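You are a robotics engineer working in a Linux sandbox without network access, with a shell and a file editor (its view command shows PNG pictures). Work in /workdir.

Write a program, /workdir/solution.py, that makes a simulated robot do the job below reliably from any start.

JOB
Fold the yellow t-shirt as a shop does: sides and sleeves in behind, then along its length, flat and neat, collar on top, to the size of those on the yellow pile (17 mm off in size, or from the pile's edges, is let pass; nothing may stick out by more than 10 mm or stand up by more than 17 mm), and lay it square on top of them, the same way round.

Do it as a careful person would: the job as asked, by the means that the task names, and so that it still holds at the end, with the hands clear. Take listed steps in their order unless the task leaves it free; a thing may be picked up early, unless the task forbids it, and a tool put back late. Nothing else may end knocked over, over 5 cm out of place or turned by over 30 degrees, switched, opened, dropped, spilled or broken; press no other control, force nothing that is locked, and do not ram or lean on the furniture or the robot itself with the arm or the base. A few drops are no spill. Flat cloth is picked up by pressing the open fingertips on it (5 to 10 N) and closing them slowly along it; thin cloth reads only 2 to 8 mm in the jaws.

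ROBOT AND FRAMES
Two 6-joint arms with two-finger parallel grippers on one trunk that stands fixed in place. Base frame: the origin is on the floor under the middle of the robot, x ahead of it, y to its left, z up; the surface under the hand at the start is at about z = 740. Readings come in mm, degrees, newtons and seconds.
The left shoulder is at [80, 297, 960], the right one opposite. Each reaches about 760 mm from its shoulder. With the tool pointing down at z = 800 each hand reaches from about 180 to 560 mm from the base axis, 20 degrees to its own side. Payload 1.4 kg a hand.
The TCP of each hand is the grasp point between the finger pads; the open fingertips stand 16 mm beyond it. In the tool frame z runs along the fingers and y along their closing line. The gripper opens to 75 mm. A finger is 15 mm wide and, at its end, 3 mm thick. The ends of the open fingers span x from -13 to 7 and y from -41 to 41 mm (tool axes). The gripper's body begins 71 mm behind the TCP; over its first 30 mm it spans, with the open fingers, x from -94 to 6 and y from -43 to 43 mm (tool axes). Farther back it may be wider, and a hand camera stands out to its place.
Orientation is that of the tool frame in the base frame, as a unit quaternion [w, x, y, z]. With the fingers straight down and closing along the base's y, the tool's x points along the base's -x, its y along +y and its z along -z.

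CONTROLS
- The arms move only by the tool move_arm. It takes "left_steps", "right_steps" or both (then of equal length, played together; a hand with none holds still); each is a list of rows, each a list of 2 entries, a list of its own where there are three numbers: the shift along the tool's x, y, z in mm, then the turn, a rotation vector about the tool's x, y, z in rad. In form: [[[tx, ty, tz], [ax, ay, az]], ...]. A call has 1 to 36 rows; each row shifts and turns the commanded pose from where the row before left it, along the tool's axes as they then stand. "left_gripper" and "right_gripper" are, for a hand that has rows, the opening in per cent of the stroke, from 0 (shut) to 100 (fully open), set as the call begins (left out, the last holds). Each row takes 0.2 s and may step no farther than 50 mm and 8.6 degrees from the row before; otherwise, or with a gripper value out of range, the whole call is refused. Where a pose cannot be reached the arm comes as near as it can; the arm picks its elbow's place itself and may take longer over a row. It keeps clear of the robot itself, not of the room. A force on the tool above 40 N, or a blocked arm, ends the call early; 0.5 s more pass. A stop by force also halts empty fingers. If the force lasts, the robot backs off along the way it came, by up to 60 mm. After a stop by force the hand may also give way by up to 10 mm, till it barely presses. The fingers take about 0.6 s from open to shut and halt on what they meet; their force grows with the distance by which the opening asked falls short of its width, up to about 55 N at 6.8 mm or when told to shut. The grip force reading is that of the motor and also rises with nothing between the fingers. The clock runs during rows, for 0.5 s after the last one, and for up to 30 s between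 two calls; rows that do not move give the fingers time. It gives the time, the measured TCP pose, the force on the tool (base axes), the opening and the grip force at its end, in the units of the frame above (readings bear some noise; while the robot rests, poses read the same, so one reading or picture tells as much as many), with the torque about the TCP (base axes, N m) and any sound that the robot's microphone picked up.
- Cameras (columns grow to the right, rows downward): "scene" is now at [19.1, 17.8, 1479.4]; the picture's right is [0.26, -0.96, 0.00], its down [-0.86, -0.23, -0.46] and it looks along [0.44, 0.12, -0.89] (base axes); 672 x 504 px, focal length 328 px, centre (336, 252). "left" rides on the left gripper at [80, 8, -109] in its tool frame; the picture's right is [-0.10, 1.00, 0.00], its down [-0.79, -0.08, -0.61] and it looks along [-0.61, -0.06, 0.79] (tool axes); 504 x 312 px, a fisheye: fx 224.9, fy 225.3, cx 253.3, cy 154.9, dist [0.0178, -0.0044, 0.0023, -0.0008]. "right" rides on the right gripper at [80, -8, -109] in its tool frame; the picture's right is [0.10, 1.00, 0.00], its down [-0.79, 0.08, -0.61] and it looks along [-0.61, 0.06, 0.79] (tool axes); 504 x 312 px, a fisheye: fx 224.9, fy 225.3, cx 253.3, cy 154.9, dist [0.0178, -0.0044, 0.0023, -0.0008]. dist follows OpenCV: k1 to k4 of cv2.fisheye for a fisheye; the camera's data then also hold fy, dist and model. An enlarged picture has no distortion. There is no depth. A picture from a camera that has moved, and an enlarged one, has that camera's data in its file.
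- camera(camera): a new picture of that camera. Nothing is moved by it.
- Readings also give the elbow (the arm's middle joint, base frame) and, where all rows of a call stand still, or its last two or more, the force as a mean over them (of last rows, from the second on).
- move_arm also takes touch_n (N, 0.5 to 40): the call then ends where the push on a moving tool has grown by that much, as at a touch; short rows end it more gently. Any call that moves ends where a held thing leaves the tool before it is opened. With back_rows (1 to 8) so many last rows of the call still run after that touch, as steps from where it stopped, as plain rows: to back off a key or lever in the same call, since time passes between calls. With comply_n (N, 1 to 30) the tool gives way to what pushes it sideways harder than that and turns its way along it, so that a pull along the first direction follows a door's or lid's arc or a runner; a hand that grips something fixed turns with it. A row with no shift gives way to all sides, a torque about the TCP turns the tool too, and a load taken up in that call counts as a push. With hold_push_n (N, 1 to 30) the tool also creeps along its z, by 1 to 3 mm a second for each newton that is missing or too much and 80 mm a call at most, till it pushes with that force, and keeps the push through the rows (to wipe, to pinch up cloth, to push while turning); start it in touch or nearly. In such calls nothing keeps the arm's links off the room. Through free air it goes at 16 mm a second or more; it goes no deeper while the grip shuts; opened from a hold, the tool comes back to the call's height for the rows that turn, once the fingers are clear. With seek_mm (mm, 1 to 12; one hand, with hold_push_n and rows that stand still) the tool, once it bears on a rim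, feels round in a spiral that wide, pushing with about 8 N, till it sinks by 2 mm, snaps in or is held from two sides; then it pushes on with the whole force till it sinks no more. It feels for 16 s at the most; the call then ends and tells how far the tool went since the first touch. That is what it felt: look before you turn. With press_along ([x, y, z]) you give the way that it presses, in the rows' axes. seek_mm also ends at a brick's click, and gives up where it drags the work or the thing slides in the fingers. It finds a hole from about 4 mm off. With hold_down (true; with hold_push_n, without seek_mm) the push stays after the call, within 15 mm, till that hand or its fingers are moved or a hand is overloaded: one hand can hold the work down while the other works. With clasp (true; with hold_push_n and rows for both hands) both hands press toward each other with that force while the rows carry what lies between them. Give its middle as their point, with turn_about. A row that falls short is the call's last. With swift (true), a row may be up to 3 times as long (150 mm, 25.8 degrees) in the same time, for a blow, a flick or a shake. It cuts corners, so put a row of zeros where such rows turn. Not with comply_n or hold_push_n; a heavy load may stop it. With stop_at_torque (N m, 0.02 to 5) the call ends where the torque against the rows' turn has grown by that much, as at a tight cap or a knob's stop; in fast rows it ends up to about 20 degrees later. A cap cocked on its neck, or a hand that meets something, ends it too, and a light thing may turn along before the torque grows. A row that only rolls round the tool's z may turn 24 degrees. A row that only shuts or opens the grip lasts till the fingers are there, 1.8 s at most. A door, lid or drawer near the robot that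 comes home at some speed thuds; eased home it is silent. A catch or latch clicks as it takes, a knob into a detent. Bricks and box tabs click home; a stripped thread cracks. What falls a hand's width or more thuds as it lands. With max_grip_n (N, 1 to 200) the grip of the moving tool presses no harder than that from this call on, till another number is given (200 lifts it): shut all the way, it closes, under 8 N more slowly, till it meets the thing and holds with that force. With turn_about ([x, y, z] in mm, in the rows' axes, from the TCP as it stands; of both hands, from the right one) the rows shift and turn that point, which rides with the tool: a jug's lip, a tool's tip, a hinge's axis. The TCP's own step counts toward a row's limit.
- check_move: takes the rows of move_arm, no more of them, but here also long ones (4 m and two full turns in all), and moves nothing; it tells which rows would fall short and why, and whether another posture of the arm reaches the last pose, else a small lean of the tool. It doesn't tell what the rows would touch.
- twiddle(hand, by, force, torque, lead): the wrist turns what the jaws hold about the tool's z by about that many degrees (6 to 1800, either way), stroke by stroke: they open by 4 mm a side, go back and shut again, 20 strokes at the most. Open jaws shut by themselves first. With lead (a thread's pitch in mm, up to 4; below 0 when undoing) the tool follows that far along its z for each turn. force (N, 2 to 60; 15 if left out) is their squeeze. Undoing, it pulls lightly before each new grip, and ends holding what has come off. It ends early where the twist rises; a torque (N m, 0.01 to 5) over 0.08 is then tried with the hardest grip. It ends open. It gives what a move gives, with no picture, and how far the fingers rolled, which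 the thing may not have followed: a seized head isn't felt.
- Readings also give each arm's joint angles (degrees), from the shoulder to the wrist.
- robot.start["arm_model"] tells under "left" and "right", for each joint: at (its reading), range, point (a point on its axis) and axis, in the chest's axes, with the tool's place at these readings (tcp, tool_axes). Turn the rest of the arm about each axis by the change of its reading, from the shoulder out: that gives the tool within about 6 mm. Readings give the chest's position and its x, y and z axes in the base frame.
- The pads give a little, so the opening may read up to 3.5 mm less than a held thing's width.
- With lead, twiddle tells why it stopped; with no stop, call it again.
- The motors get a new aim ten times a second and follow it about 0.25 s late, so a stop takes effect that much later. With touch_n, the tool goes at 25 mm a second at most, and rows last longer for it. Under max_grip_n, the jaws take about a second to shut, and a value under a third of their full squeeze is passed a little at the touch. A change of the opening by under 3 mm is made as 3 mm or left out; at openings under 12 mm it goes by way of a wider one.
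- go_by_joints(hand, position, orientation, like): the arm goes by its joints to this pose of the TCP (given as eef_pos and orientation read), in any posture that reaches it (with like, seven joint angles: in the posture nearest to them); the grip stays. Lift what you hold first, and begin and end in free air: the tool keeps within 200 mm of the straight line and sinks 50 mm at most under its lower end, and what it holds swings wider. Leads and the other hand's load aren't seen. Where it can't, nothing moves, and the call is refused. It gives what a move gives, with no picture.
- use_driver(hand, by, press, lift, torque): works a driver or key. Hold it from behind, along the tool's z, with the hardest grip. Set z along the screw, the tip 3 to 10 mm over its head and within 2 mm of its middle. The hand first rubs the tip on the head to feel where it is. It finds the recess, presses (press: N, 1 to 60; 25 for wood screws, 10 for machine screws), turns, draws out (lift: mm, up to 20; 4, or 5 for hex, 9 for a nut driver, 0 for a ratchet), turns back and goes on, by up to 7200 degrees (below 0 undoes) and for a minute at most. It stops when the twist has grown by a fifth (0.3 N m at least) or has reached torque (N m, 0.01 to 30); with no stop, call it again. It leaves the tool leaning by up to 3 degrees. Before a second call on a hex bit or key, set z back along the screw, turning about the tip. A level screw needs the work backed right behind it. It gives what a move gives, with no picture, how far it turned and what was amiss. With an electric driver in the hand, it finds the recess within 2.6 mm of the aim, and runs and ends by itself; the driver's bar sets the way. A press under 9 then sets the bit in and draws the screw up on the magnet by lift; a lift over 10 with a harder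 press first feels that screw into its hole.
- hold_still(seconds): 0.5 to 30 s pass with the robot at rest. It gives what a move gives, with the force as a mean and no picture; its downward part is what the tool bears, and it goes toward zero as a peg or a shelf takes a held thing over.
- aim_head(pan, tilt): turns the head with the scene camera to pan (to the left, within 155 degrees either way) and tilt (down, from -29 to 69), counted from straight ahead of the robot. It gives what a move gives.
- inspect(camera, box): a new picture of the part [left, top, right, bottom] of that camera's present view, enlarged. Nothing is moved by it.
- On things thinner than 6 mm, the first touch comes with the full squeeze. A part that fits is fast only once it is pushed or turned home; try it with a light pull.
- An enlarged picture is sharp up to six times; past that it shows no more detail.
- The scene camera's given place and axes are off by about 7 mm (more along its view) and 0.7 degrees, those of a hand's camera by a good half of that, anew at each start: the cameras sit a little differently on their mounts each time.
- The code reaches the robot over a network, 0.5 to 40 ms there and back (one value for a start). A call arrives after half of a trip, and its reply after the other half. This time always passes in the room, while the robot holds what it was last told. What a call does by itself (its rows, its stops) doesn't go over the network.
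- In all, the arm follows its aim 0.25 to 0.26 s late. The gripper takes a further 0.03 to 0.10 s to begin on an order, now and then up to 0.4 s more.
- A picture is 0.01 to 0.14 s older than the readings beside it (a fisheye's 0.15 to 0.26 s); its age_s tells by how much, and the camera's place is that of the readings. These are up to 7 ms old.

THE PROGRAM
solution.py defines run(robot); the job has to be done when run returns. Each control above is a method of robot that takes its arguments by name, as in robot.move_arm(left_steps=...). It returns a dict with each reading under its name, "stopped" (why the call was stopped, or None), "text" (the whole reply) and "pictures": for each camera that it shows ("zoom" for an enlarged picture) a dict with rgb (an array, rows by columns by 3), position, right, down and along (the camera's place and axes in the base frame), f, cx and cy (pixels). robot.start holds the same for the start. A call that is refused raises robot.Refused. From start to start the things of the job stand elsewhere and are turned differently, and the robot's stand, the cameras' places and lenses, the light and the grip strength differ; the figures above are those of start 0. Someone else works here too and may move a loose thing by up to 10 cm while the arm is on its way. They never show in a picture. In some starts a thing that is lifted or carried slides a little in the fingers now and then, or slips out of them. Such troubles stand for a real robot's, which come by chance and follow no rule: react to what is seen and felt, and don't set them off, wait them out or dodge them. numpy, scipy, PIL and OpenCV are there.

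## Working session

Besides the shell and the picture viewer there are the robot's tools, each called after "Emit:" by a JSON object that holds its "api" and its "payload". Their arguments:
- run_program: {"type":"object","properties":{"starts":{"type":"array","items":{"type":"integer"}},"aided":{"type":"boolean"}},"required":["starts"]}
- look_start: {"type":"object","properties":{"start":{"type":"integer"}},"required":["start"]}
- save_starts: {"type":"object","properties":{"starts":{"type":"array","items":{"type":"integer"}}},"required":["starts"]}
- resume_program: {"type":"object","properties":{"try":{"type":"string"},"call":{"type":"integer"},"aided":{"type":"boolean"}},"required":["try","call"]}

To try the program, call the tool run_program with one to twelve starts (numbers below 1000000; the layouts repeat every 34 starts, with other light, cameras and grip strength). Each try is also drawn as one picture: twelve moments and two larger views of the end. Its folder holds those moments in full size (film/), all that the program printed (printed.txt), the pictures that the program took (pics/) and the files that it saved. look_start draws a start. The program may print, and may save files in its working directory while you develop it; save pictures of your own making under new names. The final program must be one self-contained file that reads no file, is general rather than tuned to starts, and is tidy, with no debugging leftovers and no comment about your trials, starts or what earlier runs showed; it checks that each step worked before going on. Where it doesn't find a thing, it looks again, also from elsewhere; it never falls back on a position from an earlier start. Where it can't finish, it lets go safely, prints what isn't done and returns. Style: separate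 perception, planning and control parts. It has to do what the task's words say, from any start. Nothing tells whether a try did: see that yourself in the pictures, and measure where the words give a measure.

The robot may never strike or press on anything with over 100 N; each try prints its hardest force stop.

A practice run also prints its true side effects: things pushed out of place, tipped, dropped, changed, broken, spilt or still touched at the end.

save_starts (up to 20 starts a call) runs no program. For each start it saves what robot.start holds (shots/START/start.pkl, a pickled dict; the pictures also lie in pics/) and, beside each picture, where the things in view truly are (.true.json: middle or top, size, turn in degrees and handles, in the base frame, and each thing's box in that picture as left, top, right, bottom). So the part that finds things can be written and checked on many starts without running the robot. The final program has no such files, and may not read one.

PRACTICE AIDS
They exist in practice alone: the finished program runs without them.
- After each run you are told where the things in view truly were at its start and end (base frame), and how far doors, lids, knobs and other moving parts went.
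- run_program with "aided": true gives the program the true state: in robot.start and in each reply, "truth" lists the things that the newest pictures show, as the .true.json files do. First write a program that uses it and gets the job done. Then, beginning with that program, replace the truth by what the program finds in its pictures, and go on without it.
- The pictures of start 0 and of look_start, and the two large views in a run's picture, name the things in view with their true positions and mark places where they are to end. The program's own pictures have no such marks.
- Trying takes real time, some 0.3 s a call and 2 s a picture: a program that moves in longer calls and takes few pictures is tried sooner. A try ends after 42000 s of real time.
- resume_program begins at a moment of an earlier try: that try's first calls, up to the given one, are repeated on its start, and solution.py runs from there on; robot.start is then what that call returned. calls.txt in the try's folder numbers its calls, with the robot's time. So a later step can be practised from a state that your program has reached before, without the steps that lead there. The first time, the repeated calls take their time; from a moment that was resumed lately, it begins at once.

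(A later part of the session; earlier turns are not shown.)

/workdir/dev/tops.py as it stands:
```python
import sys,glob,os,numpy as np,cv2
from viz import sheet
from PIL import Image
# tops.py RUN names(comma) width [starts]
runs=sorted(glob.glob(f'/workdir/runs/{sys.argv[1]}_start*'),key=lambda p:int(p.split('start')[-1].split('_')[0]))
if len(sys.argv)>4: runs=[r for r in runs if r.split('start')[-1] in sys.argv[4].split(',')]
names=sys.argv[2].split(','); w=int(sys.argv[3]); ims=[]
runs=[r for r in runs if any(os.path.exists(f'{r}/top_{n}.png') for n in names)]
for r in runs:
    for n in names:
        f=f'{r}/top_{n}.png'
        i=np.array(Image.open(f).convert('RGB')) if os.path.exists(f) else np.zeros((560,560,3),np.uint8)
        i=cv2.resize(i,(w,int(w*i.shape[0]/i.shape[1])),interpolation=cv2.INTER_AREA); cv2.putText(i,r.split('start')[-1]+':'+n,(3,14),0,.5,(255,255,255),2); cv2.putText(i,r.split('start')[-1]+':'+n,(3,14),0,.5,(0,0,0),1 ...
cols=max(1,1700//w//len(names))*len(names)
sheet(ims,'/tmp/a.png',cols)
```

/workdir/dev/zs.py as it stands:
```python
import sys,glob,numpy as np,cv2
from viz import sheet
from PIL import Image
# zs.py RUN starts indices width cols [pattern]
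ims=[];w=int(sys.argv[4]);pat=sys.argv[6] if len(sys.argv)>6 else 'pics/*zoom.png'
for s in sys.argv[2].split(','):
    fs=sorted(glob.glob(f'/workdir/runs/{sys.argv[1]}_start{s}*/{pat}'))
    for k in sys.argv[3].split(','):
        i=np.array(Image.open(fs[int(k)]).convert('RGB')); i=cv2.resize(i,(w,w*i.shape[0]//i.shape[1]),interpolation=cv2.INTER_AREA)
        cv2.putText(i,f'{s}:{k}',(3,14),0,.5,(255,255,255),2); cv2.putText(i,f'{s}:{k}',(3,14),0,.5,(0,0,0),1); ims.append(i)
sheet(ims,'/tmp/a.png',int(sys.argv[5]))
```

Emit:
{"api": "run_program", "payload": {"starts": [14,40,73,122,146,189,227,256,288,313,357,374], "aided": true}}

```text
start 14: the program ran to its end; ended at 169 s after 104 calls; force stops 0; side effects: none; picture: runs/023_start14/film.png
truly, at the start (base frame, mm): yellow t-shirt middle [483.0, 10.0, 742.0], its own corners (two of the hem, then the upper outer ends) [[292.0, 222.0, 742.0], [221.0, -104.0, 742.0], [541.0, -261.0, 743.0], [649.0, 232.0, 743.0]], the middle of its top edge [681.0, -33.0, 742.0], 100% lying open; folded yellow t-shirt middle [275.0, -351.0, 771.0], turned -87.0 degrees; folded yellow t-shirt middle [286.0, -346.0, 750.0], turned -90.0 degrees
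truly, at the end (base frame, mm): yellow t-shirt middle [278.0, -341.0, 795.0], its own corners (two of the hem, then the upper outer ends) [[354.0, -327.0, 790.0], [347.0, -352.0, 791.0], [330.0, -359.0, 790.0], [311.0, -311.0, 798.0]], the middle of its top edge [381.0, -369.0, 783.0], 26% lying open; folded yellow t-shirt middle [275.0, -367.0, 771.0], turned -90.0 degrees; folded yellow t-shirt middle [286.0, -346.0, 750.0], turned -90.0 degrees

start 40: the program crashed; ended at 126 s after 75 calls; force stops 0; side effects: paw tee is still touched; picture: runs/023_start40/film.png
truly, at the start (base frame, mm): yellow t-shirt middle [464.0, 15.0, 742.0], its own corners (two of the hem, then the upper outer ends) [[212.0, 148.0, 742.0], [258.0, -182.0, 742.0], [613.0, -219.0, 743.0], [542.0, 281.0, 743.0]], the middle of its top edge [665.0, 43.0, 742.0], 100% lying open; folded yellow t-shirt middle [324.0, -461.0, 771.0], turned -62.0 degrees; folded yellow t-shirt middle [331.0, -457.0, 750.0], turned -65.0 degrees
truly, at the end (base frame, mm): yellow t-shirt middle [396.0, 16.0, 792.0], its own corners (two of the hem, then the upper outer ends) [[494.0, 210.0, 749.0], [582.0, 85.0, 752.0], [300.0, 19.0, 843.0], [354.0, 26.0, 813.0]], the middle of its top edge [308.0, -52.0, 907.0], 45% lying open; folded yellow t-shirt middle [324.0, -461.0, 771.0], turned -62.0 degrees; folded yellow t-shirt middle [331.0, -457.0, 750.0], turned -65.0 degrees
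Traceback (most recent call last):
  File "solution.py", line 1274, in run
    K = J.fold_length(S, end, corners, mask, field, high3, 231)
  File "solution.py", line 1177, in fold_length
    m.glide(route, step=22)
    ~~~~~~~^^^^^^^^^^^^^^^^
  File "solution.py", line 795, in glide
    reason = self.follow(postures, opening, rest, forces)
  File "solution.py", line 756, in follow
    self._call({hand: [row[hand][0] for row in chunk] for hand in plans}, opening)
    ~~~~~~~~~~^^^^^^^^^^^^^^^^^^^^^^^^^^^^^^^^^^^^^^^^^^^^^^^^^^^^^^^^^^^^^^^^^^^^
  File "solution.py", line 719, in _call
    self._read(self.robot.move_arm(**options))
               ~~~~~~~~~~~~~~~~~~~^^^^^^^^^^^
Refused: the controller broke the call off; the robot may have moved

start 73: the simulator could not run this start; take another

start 122: the program ran to its end; ended at 172 s after 100 calls; force stops 0; side effects: none; picture: runs/023_start122/film.png
truly, at the start (base frame, mm): yellow t-shirt middle [522.0, 41.0, 742.0], its own corners (two of the hem, then the upper outer ends) [[256.0, 145.0, 742.0], [339.0, -178.0, 742.0], [695.0, -176.0, 743.0], [571.0, 313.0, 743.0]], the middle of its top edge [719.0, 91.0, 742.0], 100% lying open; folded yellow t-shirt middle [526.0, -349.0, 771.0], turned -106.0 degrees
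truly, at the end (base frame, mm): yellow t-shirt middle [508.0, -343.0, 788.0], its own corners (two of the hem, then the upper outer ends) [[594.0, -199.0, 742.0], [587.0, -402.0, 786.0], [492.0, -472.0, 767.0], [498.0, -288.0, 816.0]], the middle of its top edge [619.0, -403.0, 783.0], 38% lying open

start 146: the program crashed; ended at 78 s after 43 calls; force stops 0; side effects: paw tee is still touched; picture: runs/023_start146/film.png
truly, at the start (base frame, mm): yellow t-shirt middle [444.0, 75.0, 742.0], its own corners (two of the hem, then the upper outer ends) [[222.0, 253.0, 742.0], [204.0, -79.0, 742.0], [545.0, -183.0, 743.0], [572.0, 321.0, 743.0]], the middle of its top edge [647.0, 64.0, 742.0], 100% lying open; folded yellow t-shirt middle [317.0, -292.0, 771.0], turned -60.0 degrees; folded yellow t-shirt middle [323.0, -287.0, 750.0], turned -63.0 degrees
truly, at the end (base frame, mm): yellow t-shirt middle [501.0, 105.0, 746.0], its own corners (two of the hem, then the upper outer ends) [[592.0, 327.0, 741.0], [679.0, 241.0, 759.0], [385.0, 35.0, 752.0], [321.0, 169.0, 740.0]], the middle of its top edge [391.0, -55.0, 742.0], 66% lying open
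solution.py:1153: RuntimeWarning: invalid value encountered in arcsin
  r = -held[h][1]; a = share * (np.pi - np.arcsin((ends[h] - 18) / r))
Traceback (most recent call last):
  File "solution.py", line 1268, in run
    J.fold_over(s, mask, (185, 196), field, 50)
    ~~~~~~~~~~~^^^^^^^^^^^^^^^^^^^^^^^^^^^^^^^^
  File "solution.py", line 1158, in fold_over
    m.glide([arc(s) for s in (0.14, 0.32, 0.52, 0.72, 0.88, 1)], step=22)
    ~~~~~~~^^^^^^^^^^^^^^^^^^^^^^^^^^^^^^^^^^^^^^^^^^^^^^^^^^^^^^^^^^^^^^
  File "solution.py", line 780, in glide
    count = max(1, int(np.ceil(length - 0.05)))
                   ~~~^^^^^^^^^^^^^^^^^^^^^^^^
ValueError: cannot convert float NaN to integer

start 189: the program ran to its end; ended at 169 s after 102 calls; force stops 0; side effects: none; picture: runs/023_start189/film.png
truly, at the start (base frame, mm): yellow t-shirt middle [492.0, -28.0, 742.0], its own corners (two of the hem, then the upper outer ends) [[279.0, 162.0, 742.0], [245.0, -169.0, 742.0], [580.0, -290.0, 743.0], [632.0, 212.0, 743.0]], the middle of its top edge [694.0, -48.0, 742.0], 100% lying open; folded yellow t-shirt middle [380.0, -452.0, 771.0], turned -118.0 degrees; folded yellow t-shirt middle [388.0, -448.0, 750.0], turned -121.0 degrees
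truly, at the end (base frame, mm): yellow t-shirt middle [389.0, -423.0, 779.0], its own corners (two of the hem, then the upper outer ends) [[408.0, -198.0, 742.0], [489.0, -390.0, 774.0], [333.0, -538.0, 751.0], [475.0, -304.0, 758.0]], the middle of its top edge [447.0, -545.0, 783.0], 43% lying open; folded yellow t-shirt middle [380.0, -452.0, 771.0], turned -118.0 degrees; folded yellow t-shirt middle [388.0, -448.0, 750.0], turned -121.0 degrees

start 227: the program ran to its end; ended at 150 s after 85 calls; force stops 0; side effects: none; picture: runs/023_start227/film.png
truly, at the start (base frame, mm): yellow t-shirt middle [449.0, 27.0, 742.0], its own corners (two of the hem, then the upper outer ends) [[205.0, 174.0, 742.0], [231.0, -158.0, 742.0], [583.0, -216.0, 743.0], [543.0, 287.0, 743.0]], the middle of its top edge [651.0, 43.0, 742.0], 100% lying open; folded yellow t-shirt middle [363.0, -329.0, 771.0], turned -88.0 degrees; folded yellow t-shirt middle [373.0, -324.0, 750.0], turned -91.0 degrees
truly, at the end (base frame, mm): yellow t-shirt middle [357.0, -320.0, 794.0], its own corners (two of the hem, then the upper outer ends) [[440.0, -262.0, 792.0], [426.0, -344.0, 795.0], [410.0, -292.0, 797.0], [388.0, -247.0, 787.0]], the middle of its top edge [462.0, -322.0, 783.0], 28% lying open; folded yellow t-shirt middle [364.0, -350.0, 771.0], turned -88.0 degrees; folded yellow t-shirt middle [373.0, -330.0, 750.0], turned -91.0 degrees

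start 256: the program ran to its end; ended at 164 s after 99 calls; force stops 0; side effects: none; picture: runs/023_start256/film.png
truly, at the start (base frame, mm): yellow t-shirt middle [503.0, 82.0, 742.0], its own corners (two of the hem, then the upper outer ends) [[324.0, 305.0, 742.0], [235.0, -16.0, 742.0], [546.0, -191.0, 743.0], [681.0, 295.0, 743.0]], the middle of its top edge [698.0, 28.0, 742.0], 100% lying open; folded yellow t-shirt middle [396.0, -285.0, 771.0], turned -86.0 degrees; folded yellow t-shirt middle [408.0, -278.0, 750.0], turned -88.0 degrees
truly, at the end (base frame, mm): yellow t-shirt middle [396.0, -299.0, 784.0], its own corners (two of the hem, then the upper outer ends) [[465.0, -150.0, 742.0], [501.0, -317.0, 792.0], [446.0, -354.0, 792.0], [377.0, -177.0, 757.0]], the middle of its top edge [508.0, -318.0, 795.0], 36% lying open

start 288: the program crashed; ended at 144 s after 76 calls; force stops 0; side effects: paw tee is still touched; picture: runs/023_start288/film.png
truly, at the start (base frame, mm): yellow t-shirt middle [495.0, -29.0, 742.0], its own corners (two of the hem, then the upper outer ends) [[218.0, 41.0, 742.0], [340.0, -269.0, 742.0], [694.0, -223.0, 743.0], [509.0, 247.0, 743.0]], the middle of its top edge [684.0, 45.0, 742.0], 100% lying open; folded yellow t-shirt middle [479.0, -476.0, 771.0], turned -76.0 degrees; folded yellow t-shirt middle [489.0, -463.0, 750.0], turned -78.0 degrees
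truly, at the end (base frame, mm): yellow t-shirt middle [471.0, -411.0, 801.0], its own corners (two of the hem, then the upper outer ends) [[568.0, -361.0, 779.0], [549.0, -438.0, 806.0], [497.0, -361.0, 796.0], [463.0, -349.0, 748.0]], the middle of its top edge [569.0, -410.0, 799.0], 22% lying open; folded yellow t-shirt middle [479.0, -476.0, 771.0], turned -76.0 degrees; folded yellow t-shirt middle [489.0, -463.0, 750.0], turned -78.0 degrees
Traceback (most recent call last):
  File "solution.py", line 1279, in run
    T = J.drag(K, length, 112, float(np.interp(112, *edges["right"])), Q, field, top, tilt, mark)
  File "solution.py", line 1222, in drag
    m.glide(route, step=22); state(m, "over", [h])
    ~~~~~~~^^^^^^^^^^^^^^^^
  File "solution.py", line 795, in glide
    reason = self.follow(postures, opening, rest, forces)
  File "solution.py", line 756, in follow
    self._call({hand: [row[hand][0] for row in chunk] for hand in plans}, opening)
    ~~~~~~~~~~^^^^^^^^^^^^^^^^^^^^^^^^^^^^^^^^^^^^^^^^^^^^^^^^^^^^^^^^^^^^^^^^^^^^
  File "solution.py", line 719, in _call
    self._read(self.robot.move_arm(**options))
               ~~~~~~~~~~~~~~~~~~~^^^^^^^^^^^
Refused: the controller broke the call off; the robot may have moved

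start 313: the simulator could not run this start; take another

start 357: the program crashed; ended at 146 s after 79 calls; force stops 0; side effects: paw tee is still touched; picture: runs/023_start357/film.png
truly, at the start (base frame, mm): yellow t-shirt middle [470.0, -78.0, 742.0], its own corners (two of the hem, then the upper outer ends) [[292.0, 145.0, 742.0], [202.0, -176.0, 742.0], [513.0, -352.0, 743.0], [648.0, 135.0, 743.0]], the middle of its top edge [665.0, -132.0, 742.0], 100% lying open; folded yellow t-shirt middle [371.0, -486.0, 771.0], turned -62.0 degrees; folded yellow t-shirt middle [377.0, -481.0, 750.0], turned -65.0 degrees
truly, at the end (base frame, mm): yellow t-shirt middle [347.0, -414.0, 790.0], its own corners (two of the hem, then the upper outer ends) [[405.0, -334.0, 757.0], [419.0, -416.0, 796.0], [367.0, -355.0, 780.0], [381.0, -384.0, 788.0]], the middle of its top edge [453.0, -393.0, 779.0], 24% lying open; folded yellow t-shirt middle [371.0, -486.0, 771.0], turned -62.0 degrees; folded yellow t-shirt middle [377.0, -481.0, 750.0], turned -65.0 degrees
Traceback (most recent call last):
  File "solution.py", line 1279, in run
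    T = J.drag(K, length, 112, float(np.interp(112, *edges["right"])), Q, field, top, tilt, mark)
  File "solution.py", line 1222, in drag
    m.glide(route, step=22); state(m, "over", [h])
    ~~~~~~~^^^^^^^^^^^^^^^^
  File "solution.py", line 795, in glide
    reason = self.follow(postures, opening, rest, forces)
  File "solution.py", line 756, in follow
    self._call({hand: [row[hand][0] for row in chunk] for hand in plans}, opening)
    ~~~~~~~~~~^^^^^^^^^^^^^^^^^^^^^^^^^^^^^^^^^^^^^^^^^^^^^^^^^^^^^^^^^^^^^^^^^^^^
  File "solution.py", line 719, in _call
    self._read(self.robot.move_arm(**options))
               ~~~~~~~~~~~~~~~~~~~^^^^^^^^^^^
Refused: the controller broke the call off; the robot may have moved

start 374: the program ran to its end; ended at 168 s after 97 calls; force stops 0; side effects: none; picture: runs/023_start374/film.png
truly, at the start (base frame, mm): yellow t-shirt middle [487.0, 160.0, 742.0], its own corners (two of the hem, then the upper outer ends) [[270.0, 345.0, 742.0], [243.0, 13.0, 742.0], [581.0, -100.0, 743.0], [622.0, 403.0, 743.0]], the middle of its top edge [689.0, 144.0, 742.0], 100% lying open; folded yellow t-shirt middle [367.0, -370.0, 771.0], turned -70.0 degrees; folded yellow t-shirt middle [375.0, -361.0, 750.0], turned -72.0 degrees
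truly, at the end (base frame, mm): yellow t-shirt middle [359.0, -376.0, 787.0], its own corners (two of the hem, then the upper outer ends) [[351.0, -232.0, 764.0], [407.0, -225.0, 760.0], [416.0, -420.0, 783.0], [369.0, -264.0, 806.0]], the middle of its top edge [414.0, -488.0, 781.0], 32% lying open; folded yellow t-shirt middle [367.0, -370.0, 771.0], turned -70.0 degrees; folded yellow t-shirt middle [375.0, -361.0, 750.0], turned -72.0 degrees
```

```bash
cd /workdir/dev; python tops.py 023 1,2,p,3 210
```

```text
(no output)
```

View /tmp/a.png

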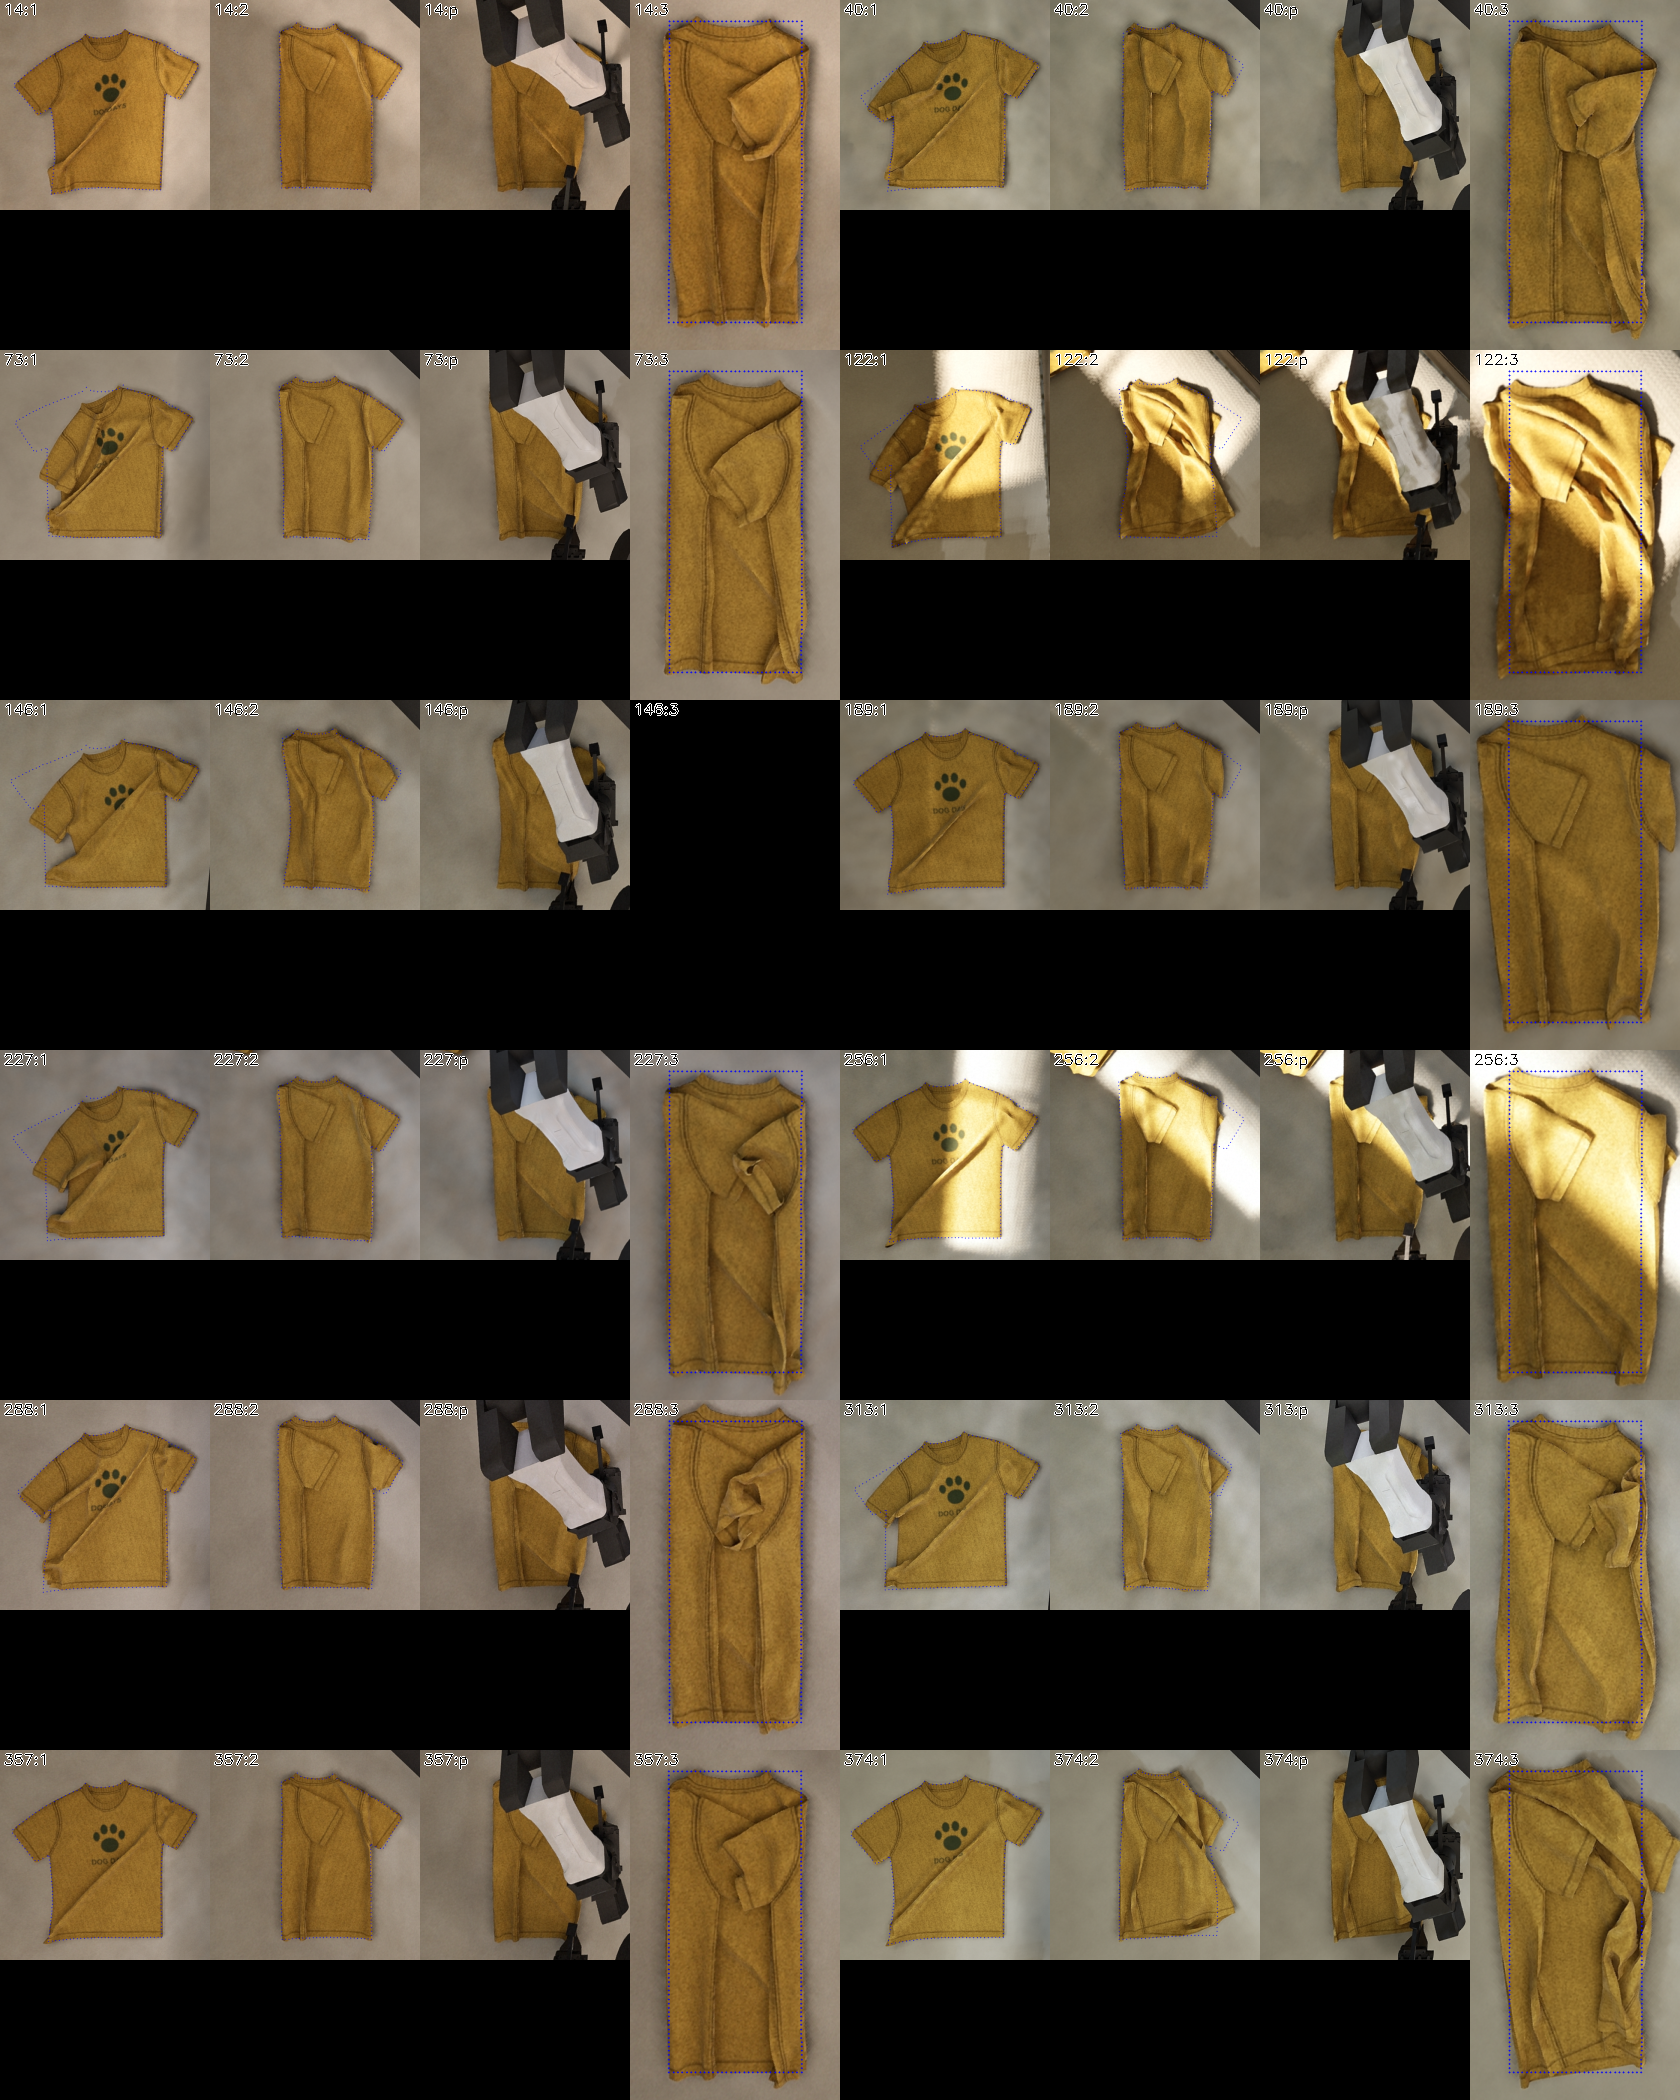

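```bash
cd /workdir/dev; python tops.py 023 t,5,a,b,6 168; cp /tmp/a.png /tmp/b.png; python zs.py 023 14,40,73,122,146,189,227,256,288,313,357,374 2 420 4
```

```text
(no output)
```

View /tmp/b.png

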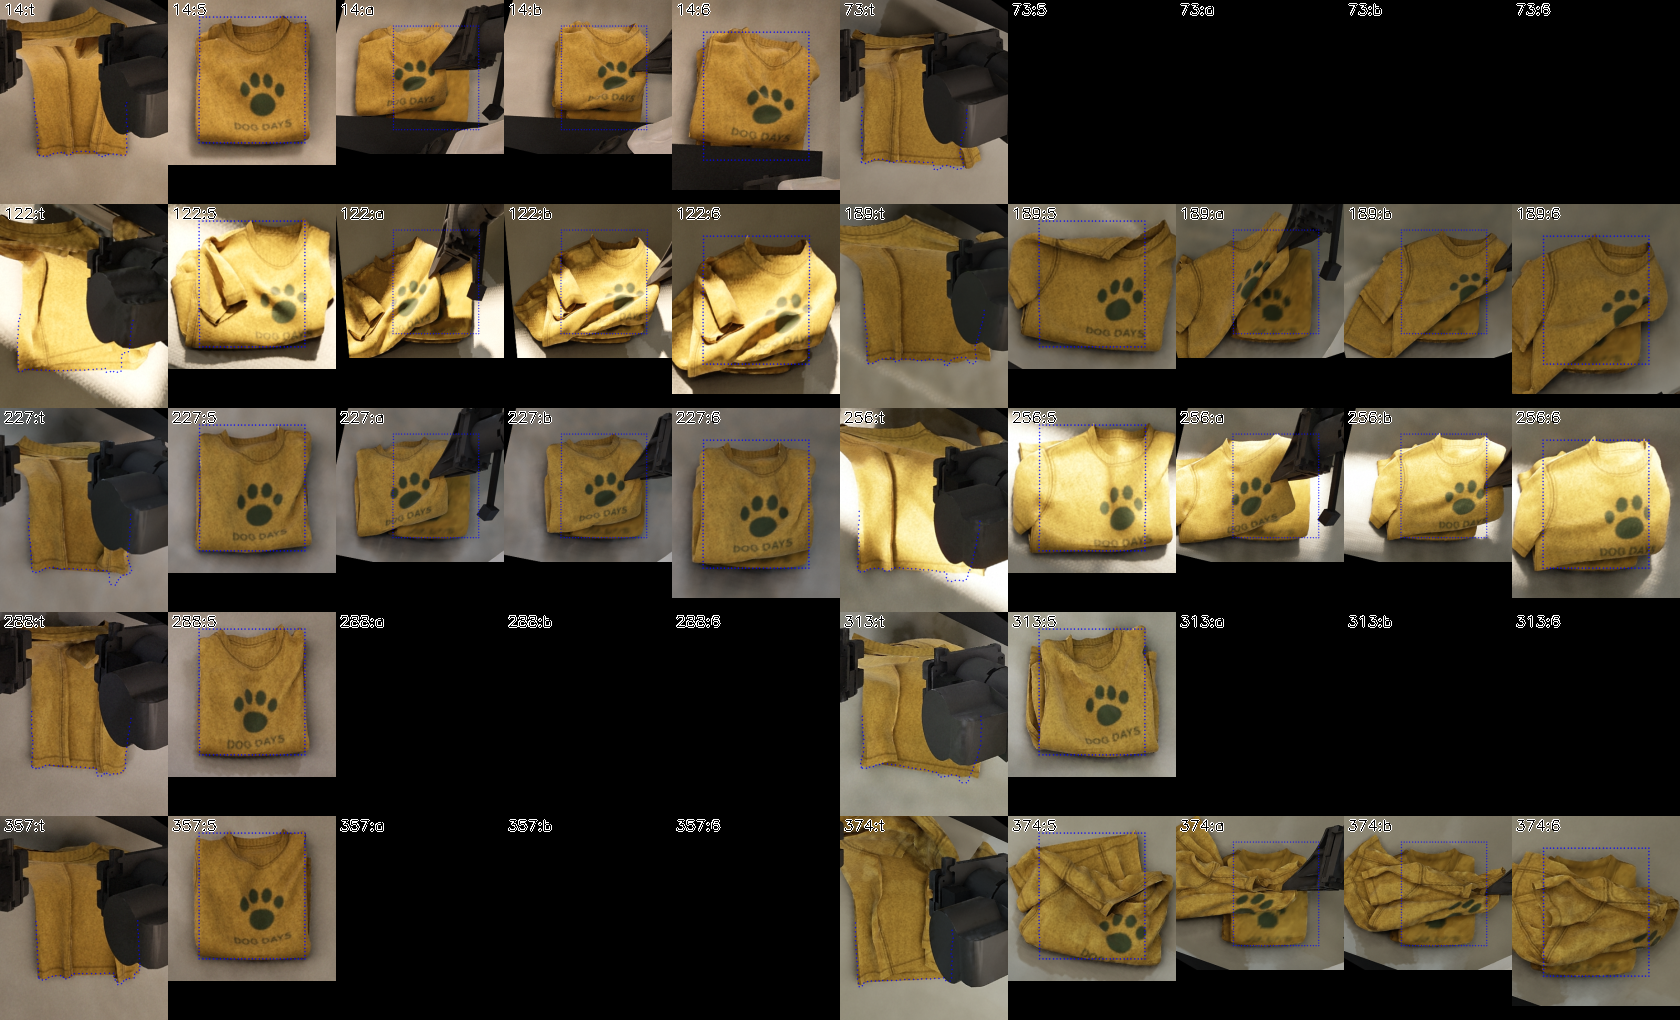

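View /tmp/a.png

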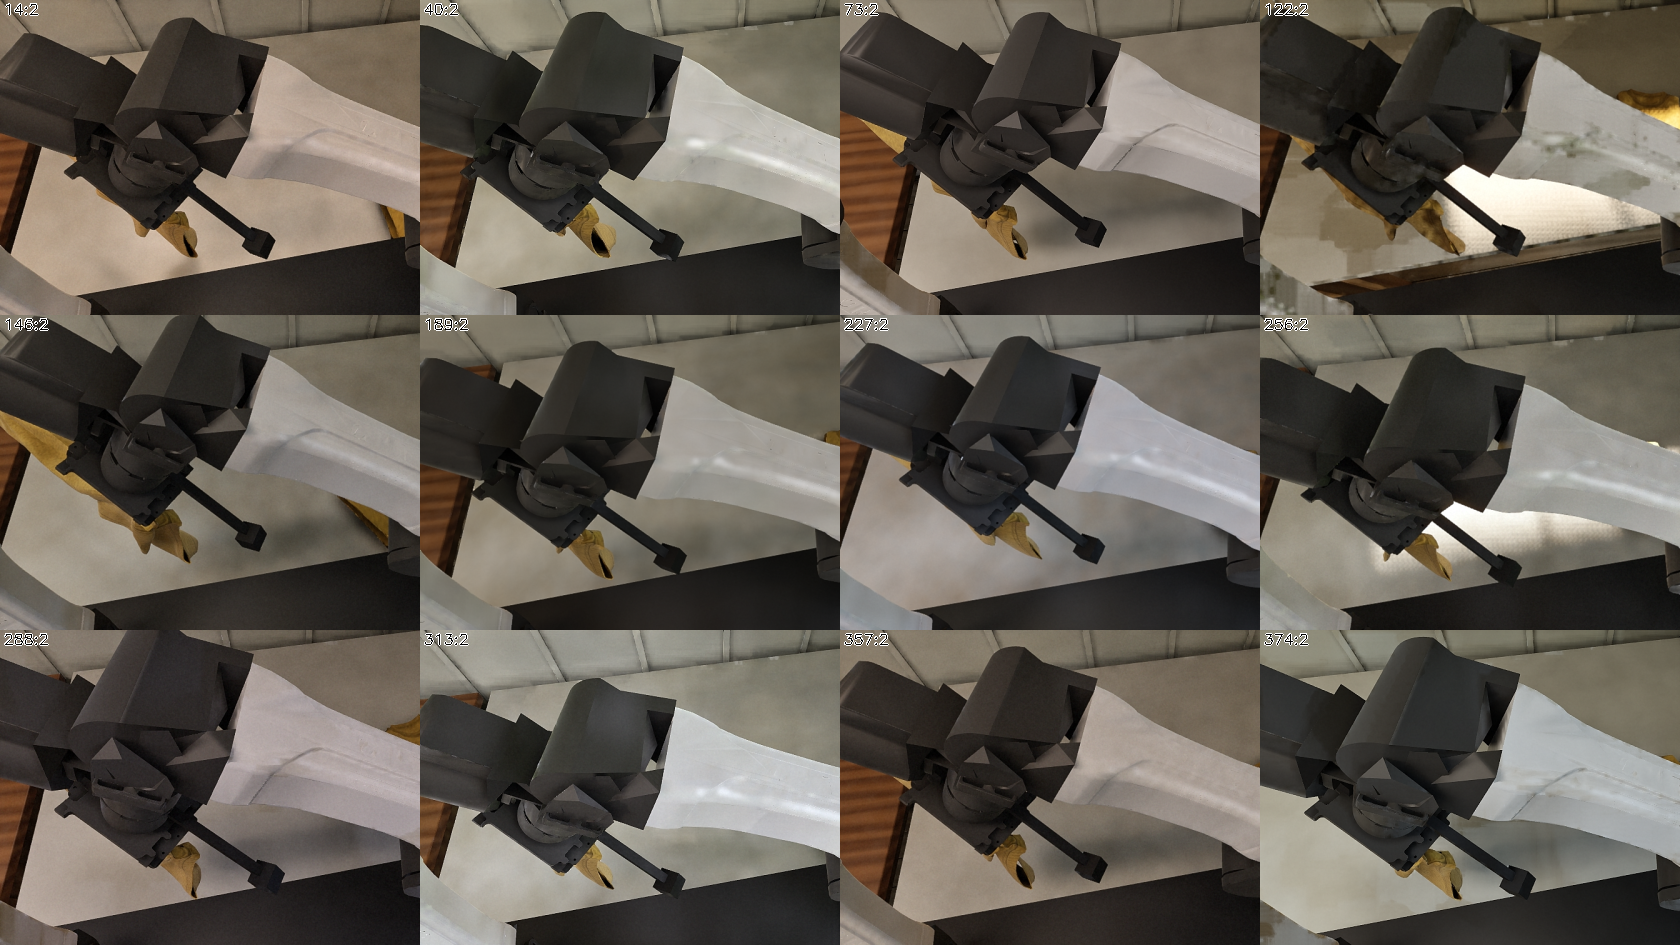

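```bash
cd /workdir/runs; for s in 14 40 73 122 146 189 227 256 288 313 357 374; do echo "== $s"; grep -E "START|VARIANT|STOP|SHORT|MISSED|hard|^[0-9]:|PRINT|hem guess|far edge moved" 023_start$s/log.txt | cut -c1-190; tail -n 3 023_start$s/log.txt | grep real= ; grep real= 023_start$s/log.txt | tail -1; done
```

```text
== 14
START [253.2  60.5] -12.5 pile [ 264.  -348.2] 2.7
VARIANT path 0 high3 48 top 85 tilt 40
0: shift [ 0.2 -0.2] -0.0 share 1.00 strain 0.2
1: shift [22.1 -1.8] -0.3 share 0.98 strain 1.0
2: shift [-0.6  3.5] -2.5 share 1.00 strain 0.6
  far edge moved [-16. -13. -11.  -9.  -7.  -5.  -4.  -2.]
3: at [682.3 229.5] -137.8 shift [-3.5 -8.7] -0.3 left [ 81.  84.  89.  93.  95.  97.  98. 100. 101. 103.] right [ -88.  -88.  -85.  -92.  -96.  -97.  -97. -100. -103. -105.] end 432 [407. 4
  MISSED ['left']
  MISSED ['left']
  hem guess [474.8  59.8] -156.7 found [6.4 7.3] -0.8 share 0.77 hands [271.2  -3.4]
5: at [294.3 -14.6] 20.3 shift [12.   7.7] -2.2 left [ 98. 100. 101. 100.  99.  99.  97.  99. 101.] right [ -99. -100. -100.  -99. -100.  -99.  -98. -100. -100.] end 223 [213. 215. 224. 216.
  PRINT a [25.6 75.7] 8.6 score 0.77 grip in it [ 81.  -56.2]
  PRINT b [30.9 -8. ] -6.6 score 0.80 grip in it [ 90.2 -56.1]
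  PRINT c [11.6 -5.6] -11.4 score 0.83 grip in it [ 88.6 -52.6]
  PRINT d [ 7.7 -7.5] -10.8 score 0.75 grip in it [ 90.2 -48.7]
  PRINT end [ 9.9 -5.3] -11.8 score 0.89
[end] t=168.5 real=5640 gap=472
[end] t=168.5 real=5640 gap=472
== 40
START [245.3 -26.1] 7.9 pile [ 329.1 -474.3] 27.4
VARIANT path 1 high3 48 top 100 tilt 40
0: shift [-0.5  0.6] -0.1 share 1.00 strain 0.2
1: shift [27.3 -4. ] -1.6 share 0.90 strain 1.6
2: shift [-4.3 14.7] -2.4 share 0.92 strain 1.0
  MISSED ['right']
  MISSED ['right']
  far edge moved [-13. -12. -11.  -9.  -9.  -6.  -6.  -4.  -4.  -6.]
3: at [674.9 237.1] -135.4 shift [  1.  -30.4] 2.0 left [94. 94. 97. 97. 96. 95. 97. 94. 92. 89.] right [-101.  -99.  -95.  -96.  -95.  -87.  -84.  -93. -110.  -92.] end 429 [393. 405. 422. 
[press 7] t=120.0 real=3147 gap=64
== 73
START [ 224.5 -129.3] 17.5 pile [ 356.3 -527.3] -17.6
VARIANT path 0 high3 62 top 112 tilt 40
0: shift [ 3.7 -0.2] 0.1 share 1.00 strain 0.2
1: shift [11.7 -8.7] 1.3 share 0.70 strain 0.7
2: shift [-4.2 -3.6] -1.7 share 0.99 strain 0.7
  far edge moved [-14. -11.  -9.  -7.  -3.  -3.   1.   1.   0.]
3: at [657.3 249.1] -131.7 shift [  4.5 -32.9] 5.0 left [98. 99. 98. 97. 97. 97. 95. 94. 95. 91.] right [ -90.  -95. -101.  -98.  -97.  -92.  -93.  -95.  -94.  -93.] end 423 [397. 410. 409. 
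  hem guess [466.4  64. ] -155.2 found [-9.1 20.2] 0.1 share 0.45 hands [280.6 -20.9]
[towed] t=114.7 real=3008 gap=56
== 122
START [286.5 -23.6] 13.9 pile [ 505.1 -354.6] -16.6
VARIANT path 1 high3 62 top 85 tilt 40
0: shift [-0.  -0.9] 0.1 share 1.00 strain 0.2
1: shift [41.1 14.8] -5.6 share 0.72 strain 1.1
2: shift [  9.1 -10.1] 0.5 share 0.72 strain 1.6
  MISSED ['right']
  MISSED ['right']
  MISSED ['right']
  far edge moved [-8. -7. -4. -3. -3.  1.  0.  0.  0.  0.]
3: at [649.7 238.5] -136.7 shift [  2.9 -24.5] -2.2 left [109. 111. 109. 102. 101.  99. 110. 121. 131. 114.] right [ -89. -102. -107. -111. -110. -112. -110. -133. -104.  -77.] end 420 [384.
  hem guess [456.4  73. ] -152.5 found [-17.7  17.9] -2.0 share 0.71 hands [284.6  -8. ]
5: at [291.7   1.2] 17.4 shift [-9.3 23.3] -8.1 left [118. 127. 131. 134. 139. 142. 135. 134. 120.] right [ -76. -126. -131. -132. -147. -142. -140. -137. -135.] end 221 [221. 214. 213. 212.
  PRINT a [-35.5 129.5] 21.5 score 0.68 grip in it [  96.  -121.9]
  PRINT b [-3.  11.4] -2.1 score 0.77 grip in it [ 112.5 -116.1]
  PRINT c [ 1.4 -1.6] -0.6 score 0.77 grip in it [ 113.1 -116.7]
  PRINT d [ 1.5 -2. ] -1.0 score 0.77 grip in it [ 113.8 -116.4]
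  PRINT end [ 0.9 -0.5] -2.0 score 0.81
[end] t=171.9 real=5257 gap=478
[end] t=171.9 real=5257 gap=478
== 146
START [216.1  82.5] -3.1 pile [ 314.1 -295.2] 29.7
VARIANT path 0 high3 48 top 100 tilt 40
0: shift [ 0.2 -0.1] 0.0 share 1.00 strain 0.2
1: shift [ 22.5 -19.8] 3.6 share 0.66 strain 1.0
2: shift [-7.6 -5.2] 0.7 share 0.96 strain 1.0
  far edge moved [-10.  -8.  -5.  -3.  -1.   0.   0.   0.   0.   0.]
[press 12] t=75.7 real=1697 gap=43
== 189
START [268.1  -1.9] -5.4 pile [ 383.3 -442.1] -28.0
VARIANT path 1 high3 48 top 112 tilt 40
0: shift [-0.8  0.2] -0.0 share 1.00 strain 0.2
1: shift [31.7  0.8] -2.3 share 1.00 strain 1.1
2: shift [-2.5 -2.3] -2.3 share 0.89 strain 0.9
  MISSED ['right']
  hard goal miss 27 gap 29 r [309. 177. 790.] q [62. 62. 49. 52. 94. 18.]
  MISSED ['right']
  hard goal miss 26 gap 29 r [309. 177. 790.] q [62. 62. 49. 52. 94. 18.]
  MISSED ['right']
  far edge moved [0. 1. 0. 0. 0. 0. 2. 0. 0. 0.]
3: at [666.  241.5] -140.5 shift [  2.  -22.7] -3.2 left [103. 107. 113. 118. 122. 126. 129. 130. 135. 139.] right [-106. -108. -115. -118. -119. -118. -142. -142. -135. -103.] end 434 [397.
  SHORT ['left '] row 2 (row 2: the arm would meet the robot's body; short by 18.0 mm and 4.0 degrees)
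  STOP stopped in row 2 (right hand): the force on the tool changed by as much as was asked; the commanded pose now lies on the row's line, as far along as the tool got
  SHORT ['left '] row 2 (row 2: the arm would meet the robot's body; short by 19.0 mm and 4.0 degrees)
  STOP stopped in row 1 (right hand): the force on the tool changed by as much as was asked; the commanded pose now lies on the row's line, as far along as the tool got
  hem guess [463.2  82.6] -151.4 found [1.7 7.8] -3.9 share 0.65 hands [275.2  10.9]
5: at [289.1  -6.6] 30.9 shift [ 8.7 -0.3] 6.2 left [ 69. 126. 126. 134. 144. 151. 147. 145. 143.] right [-124. -125. -128. -133. -137. -141. -142. -141. -156.] end 196 [198. 193. 196. 194. 
  PRINT a [ 12.8 106.2] -2.3 score 0.67 grip in it [100.3 -89. ]
  PRINT b [-5.7 -2.8] 6.7 score 0.76 grip in it [105.1 -99.3]
  PRINT c [-11.2   1.4] 5.3 score 0.80 grip in it [106.5 -99.9]
  PRINT d [-8.9 -1. ] 4.1 score 0.78 grip in it [107.7 -99.4]
  PRINT end [-10.3   0.8] 6.0 score 0.79
[end] t=168.6 real=5301 gap=469
[end] t=168.6 real=5301 gap=469
== 227
START [212.4  10.8] 4.0 pile [ 345.8 -322.4] 1.4
VARIANT path 0 high3 62 top 85 tilt 28
0: shift [ 1.2 -0.5] 0.0 share 1.00 strain 0.1
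1: shift [10.8  2.9] -2.9 share 0.69 strain 1.2
2: shift [-5.6 -4.8] -1.7 share 1.00 strain 0.7
  far edge moved [-14. -12. -10.  -7.  -7.  -5.  -3.   0.  -1.]
3: at [668.2 244.7] -134.5 shift [  1. -21.] 2.2 left [ 92.  95.  97.  96.  97.  98.  97.  98. 100. 101.] right [ -95.  -94.  -96.  -98.  -98.  -97.  -98. -100.  -99.  -97.] end 423 [397. 40
  hem guess [461.8  63.2] -154.9 found [-7.9  7.8] 0.1 share 0.61 hands [274.9  -8.5]
5: at [302.4 -13.1] 22.7 shift [7.  6.8] -2.5 left [ 99. 101. 100.  98.  99.  99.  98.  91.  94.] right [ -96. -105. -100.  -97.  -97.  -97.  -93.  -97. -102.] end 218 [212. 215. 219. 209. 2
  PRINT a [12.1 75.4] 6.3 score 0.90 grip in it [ 92.  -60.6]
  PRINT b [16.2 13.6] 0.4 score 0.95 grip in it [ 97.5 -69. ]
  PRINT c [ 2.9 -1. ] -7.0 score 0.96 grip in it [ 97.8 -66.2]
  PRINT d [ 3.9 -5.2] -4.3 score 0.95 grip in it [ 98.3 -63.4]
  PRINT end [1.8 2.5] -3.8 score 0.98
[end] t=149.8 real=4707 gap=477
[end] t=149.8 real=4707 gap=477
== 256
START [274.7 141.9] -16.2 pile [ 383.5 -288.4] 4.2
VARIANT path 1 high3 62 top 100 tilt 28
0: shift [0.2 0.2] -0.0 share 1.00 strain 0.2
1: shift [16.2 -7.6] 1.1 share 0.99 strain 1.1
2: shift [-1.   5.3] -3.1 share 0.88 strain 0.6
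  MISSED ['right']
  hard goal miss 23 gap 30 r [311. 183. 773.] q [62. 64. 50. 46. 95. 17.]
  MISSED ['right']
  hard goal miss 23 gap 30 r [311. 183. 773.] q [62. 64. 50. 46. 95. 17.]
  MISSED ['right']
  far edge moved [-8. -7. -7. -5. -3. -2. -1. -1.  0.  0.]
3: at [662.9 242.2] -138.8 shift [  3. -33.] -0.8 left [110. 112. 115. 118. 120. 122. 124. 125. 128. 131.] right [-105. -112. -115. -118. -119. -119. -123. -143. -129.  -85.] end 431 [388. 3
  hem guess [465.6  79.7] -152.2 found [-7.8 16.8] -4.1 share 0.63 hands [286.1   3.5]
5: at [283.5   2.9] 18.1 shift [-6.6 19.3] -5.6 left [111. 112. 140. 139. 139. 139. 137. 134. 127.] right [ -99. -143. -140. -139. -138. -137. -135. -134. -140.] end 221 [214. 212. 216. 215.
  PRINT a [  2.9 112.3] 2.6 score 0.94 grip in it [ 97.7 -96.3]
  PRINT b [12.8  5.5] -9.2 score 0.92 grip in it [ 112.8 -102.2]
  PRINT c [12.6 -1.9] -6.8 score 0.90 grip in it [ 112.5 -100.3]
  PRINT d [10.7 -2.5] -5.0 score 0.89 grip in it [113.1 -99.5]
  PRINT end [ 9.8 -2.2] -4.9 score 0.92
[end] t=164.1 real=5299 gap=463
[end] t=164.1 real=5299 gap=463
== 288
START [309.2 -95.6] 21.4 pile [ 502.5 -475.5] 14.6
VARIANT path 0 high3 48 top 112 tilt 28
0: shift [-16.7   0.2] 0.7 share 1.00 strain 0.3
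1: shift [-4.9  9.6] -1.4 share 0.93 strain 1.4
2: shift [-15.4  10.6] -2.7 share 0.98 strain 0.6
  far edge moved [-17. -14. -11.  -7.  -5.  -4.  -3.]
3: at [685.2 237.7] -134.3 shift [  4.  -19.2] 3.4 left [88. 90. 93. 94. 95. 96. 97. 95. 95. 93.] right [-90. -92. -95. -95. -94. -93. -91. -94. -98. -99.] end 451 [429. 441. 440. 436. 435. 
  hem guess [499.2  57.1] -159.0 found [ 3.4 12.3] -3.1 share 0.77 hands [295.8   3.9]
5: at [305.2 -20.2] 20.7 shift [13.9 -1.7] 2.9 left [98. 97. 97. 98. 96. 95. 92. 92. 94.] right [-100. -100.  -97.  -95.  -95.  -95.  -94.  -94.  -93.] end 229 [226. 213. 231. 221. 214. 210.
[shut] t=137.4 real=3610 gap=373
[shut] t=137.4 real=3610 gap=373
== 313
START [204.2 -30.7] 4.4 pile [ 304.3 -402.3] -26.6
VARIANT path 1 high3 48 top 85 tilt 28
0: shift [ 1.6 -0.1] -0.0 share 1.00 strain 0.2
1: shift [ 21.8 -17.6] 3.5 share 0.79 strain 1.4
2: shift [ 2.4 -9.8] -0.3 share 0.88 strain 1.3
  far edge moved [-8. -5. -4. -5. -4. -3.  1.  1.]
3: at [645.8 259.5] -130.6 shift [ -2.  -42.2] 4.8 left [115. 109. 113. 112. 107. 104. 102. 100.  98.  97.] right [-102. -113. -114. -110. -106. -102. -101. -101.  -98.  -94.] end 436 [396. 
  hem guess [469.2  74.3] -153.5 found [-0.2  6.6] -1.1 share 0.62 hands [278.8  -1.3]
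5: at [296.3  -3.9] 22.9 shift [15.  10.2] -2.5 left [ 77. 107. 116. 118. 116. 115. 114. 112. 110.] right [-117. -116. -117. -117. -118. -116. -110. -112. -113.] end 228 [230. 223. 224. 218.
[shut] t=133.9 real=3675 gap=389
[shut] t=133.9 real=3675 gap=389
== 357
START [248.2 -16.7] -15.5 pile [ 369.6 -485.8] 28.1
VARIANT path 0 high3 62 top 100 tilt 28
0: shift [ 0.4 -0. ] 0.0 share 1.00 strain 0.2
1: shift [22.9 -5.5] 1.1 share 0.99 strain 1.1
2: shift [-9.2  1.6] -1.3 share 1.00 strain 0.7
  far edge moved [-7. -6. -4. -4. -3. -2. -3. -2. -2. -2.]
3: at [681. 238.] -136.3 shift [  0.  -13.6] 0.0 left [94. 96. 97. 97. 98. 98. 97. 96. 95. 95.] right [-101.  -99.  -97.  -96.  -96.  -96.  -93.  -96.  -99. -102.] end 429 [403. 411. 423. 42
  hem guess [472.7  61. ] -156.3 found [-1.2 -5.4] 0.2 share 0.75 hands [277.2   4.4]
5: at [301.5  -2.8] 25.7 shift [14.   5.6] 1.8 left [ 96. 100. 102. 102. 103. 102. 102. 104. 103.] right [-101. -102. -100. -101. -103. -102. -103. -103. -103.] end 226 [226. 224. 225. 219. 
[shut] t=138.9 real=3771 gap=366
[shut] t=138.9 real=3771 gap=366
== 374
START [262.1 199.8] -5.2 pile [ 361.5 -361. ] 20.1
VARIANT path 1 high3 62 top 112 tilt 28
0: shift [-11.4  -4.3] 1.3 share 1.00 strain 0.3
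1: shift [19.3  9.9] -2.9 share 1.00 strain 1.4
2: shift [ 5.3 -5.5] -0.4 share 0.67 strain 1.3
  MISSED ['right']
  MISSED ['right']
  MISSED ['right']
  far edge moved [-12.  -9.  -6.  -5.  -4.  -2.  -1.  -1.   0.   0.]
3: at [676.5 216.9] -142.0 shift [3.2 5.2] -6.6 left [ 80.  89.  94. 100. 105. 109. 113. 116. 120. 123.] right [ -98.  -96.  -93.  -94. -102. -108. -128. -140. -132.  -77.] end 443 [383. 390
  hem guess [470.5  65.8] -155.2 found [-12.4  48.1] -6.4 share 0.69 hands [292.  -15.9]
5: at [297.1 -50.2] 21.2 shift [-6.9 -8.7] 2.8 left [ 52. 117. 129. 125. 130. 132. 138. 145. 134.] right [-121. -123. -119. -129. -133. -136. -144. -137.  -87.] end 226 [181. 224. 220. 218. 
  PRINT a [ 6.6 99.5] 20.6 score 0.72 grip in it [ 77.5 -77.9]
  PRINT b [21.5 54.7] -7.9 score 0.69 grip in it [ 115.6 -150.3]
  PRINT c [-38.4   0.6] 19.3 score 0.68 grip in it [ 101.3 -152.1]
  PRINT d [-32.2  -4.8] 17.8 score 0.70 grip in it [  90.6 -152.7]
  PRINT end [-18.6 -10.6] 15.8 score 0.68
[end] t=168.1 real=5022 gap=467
[end] t=168.1 real=5022 gap=467
```

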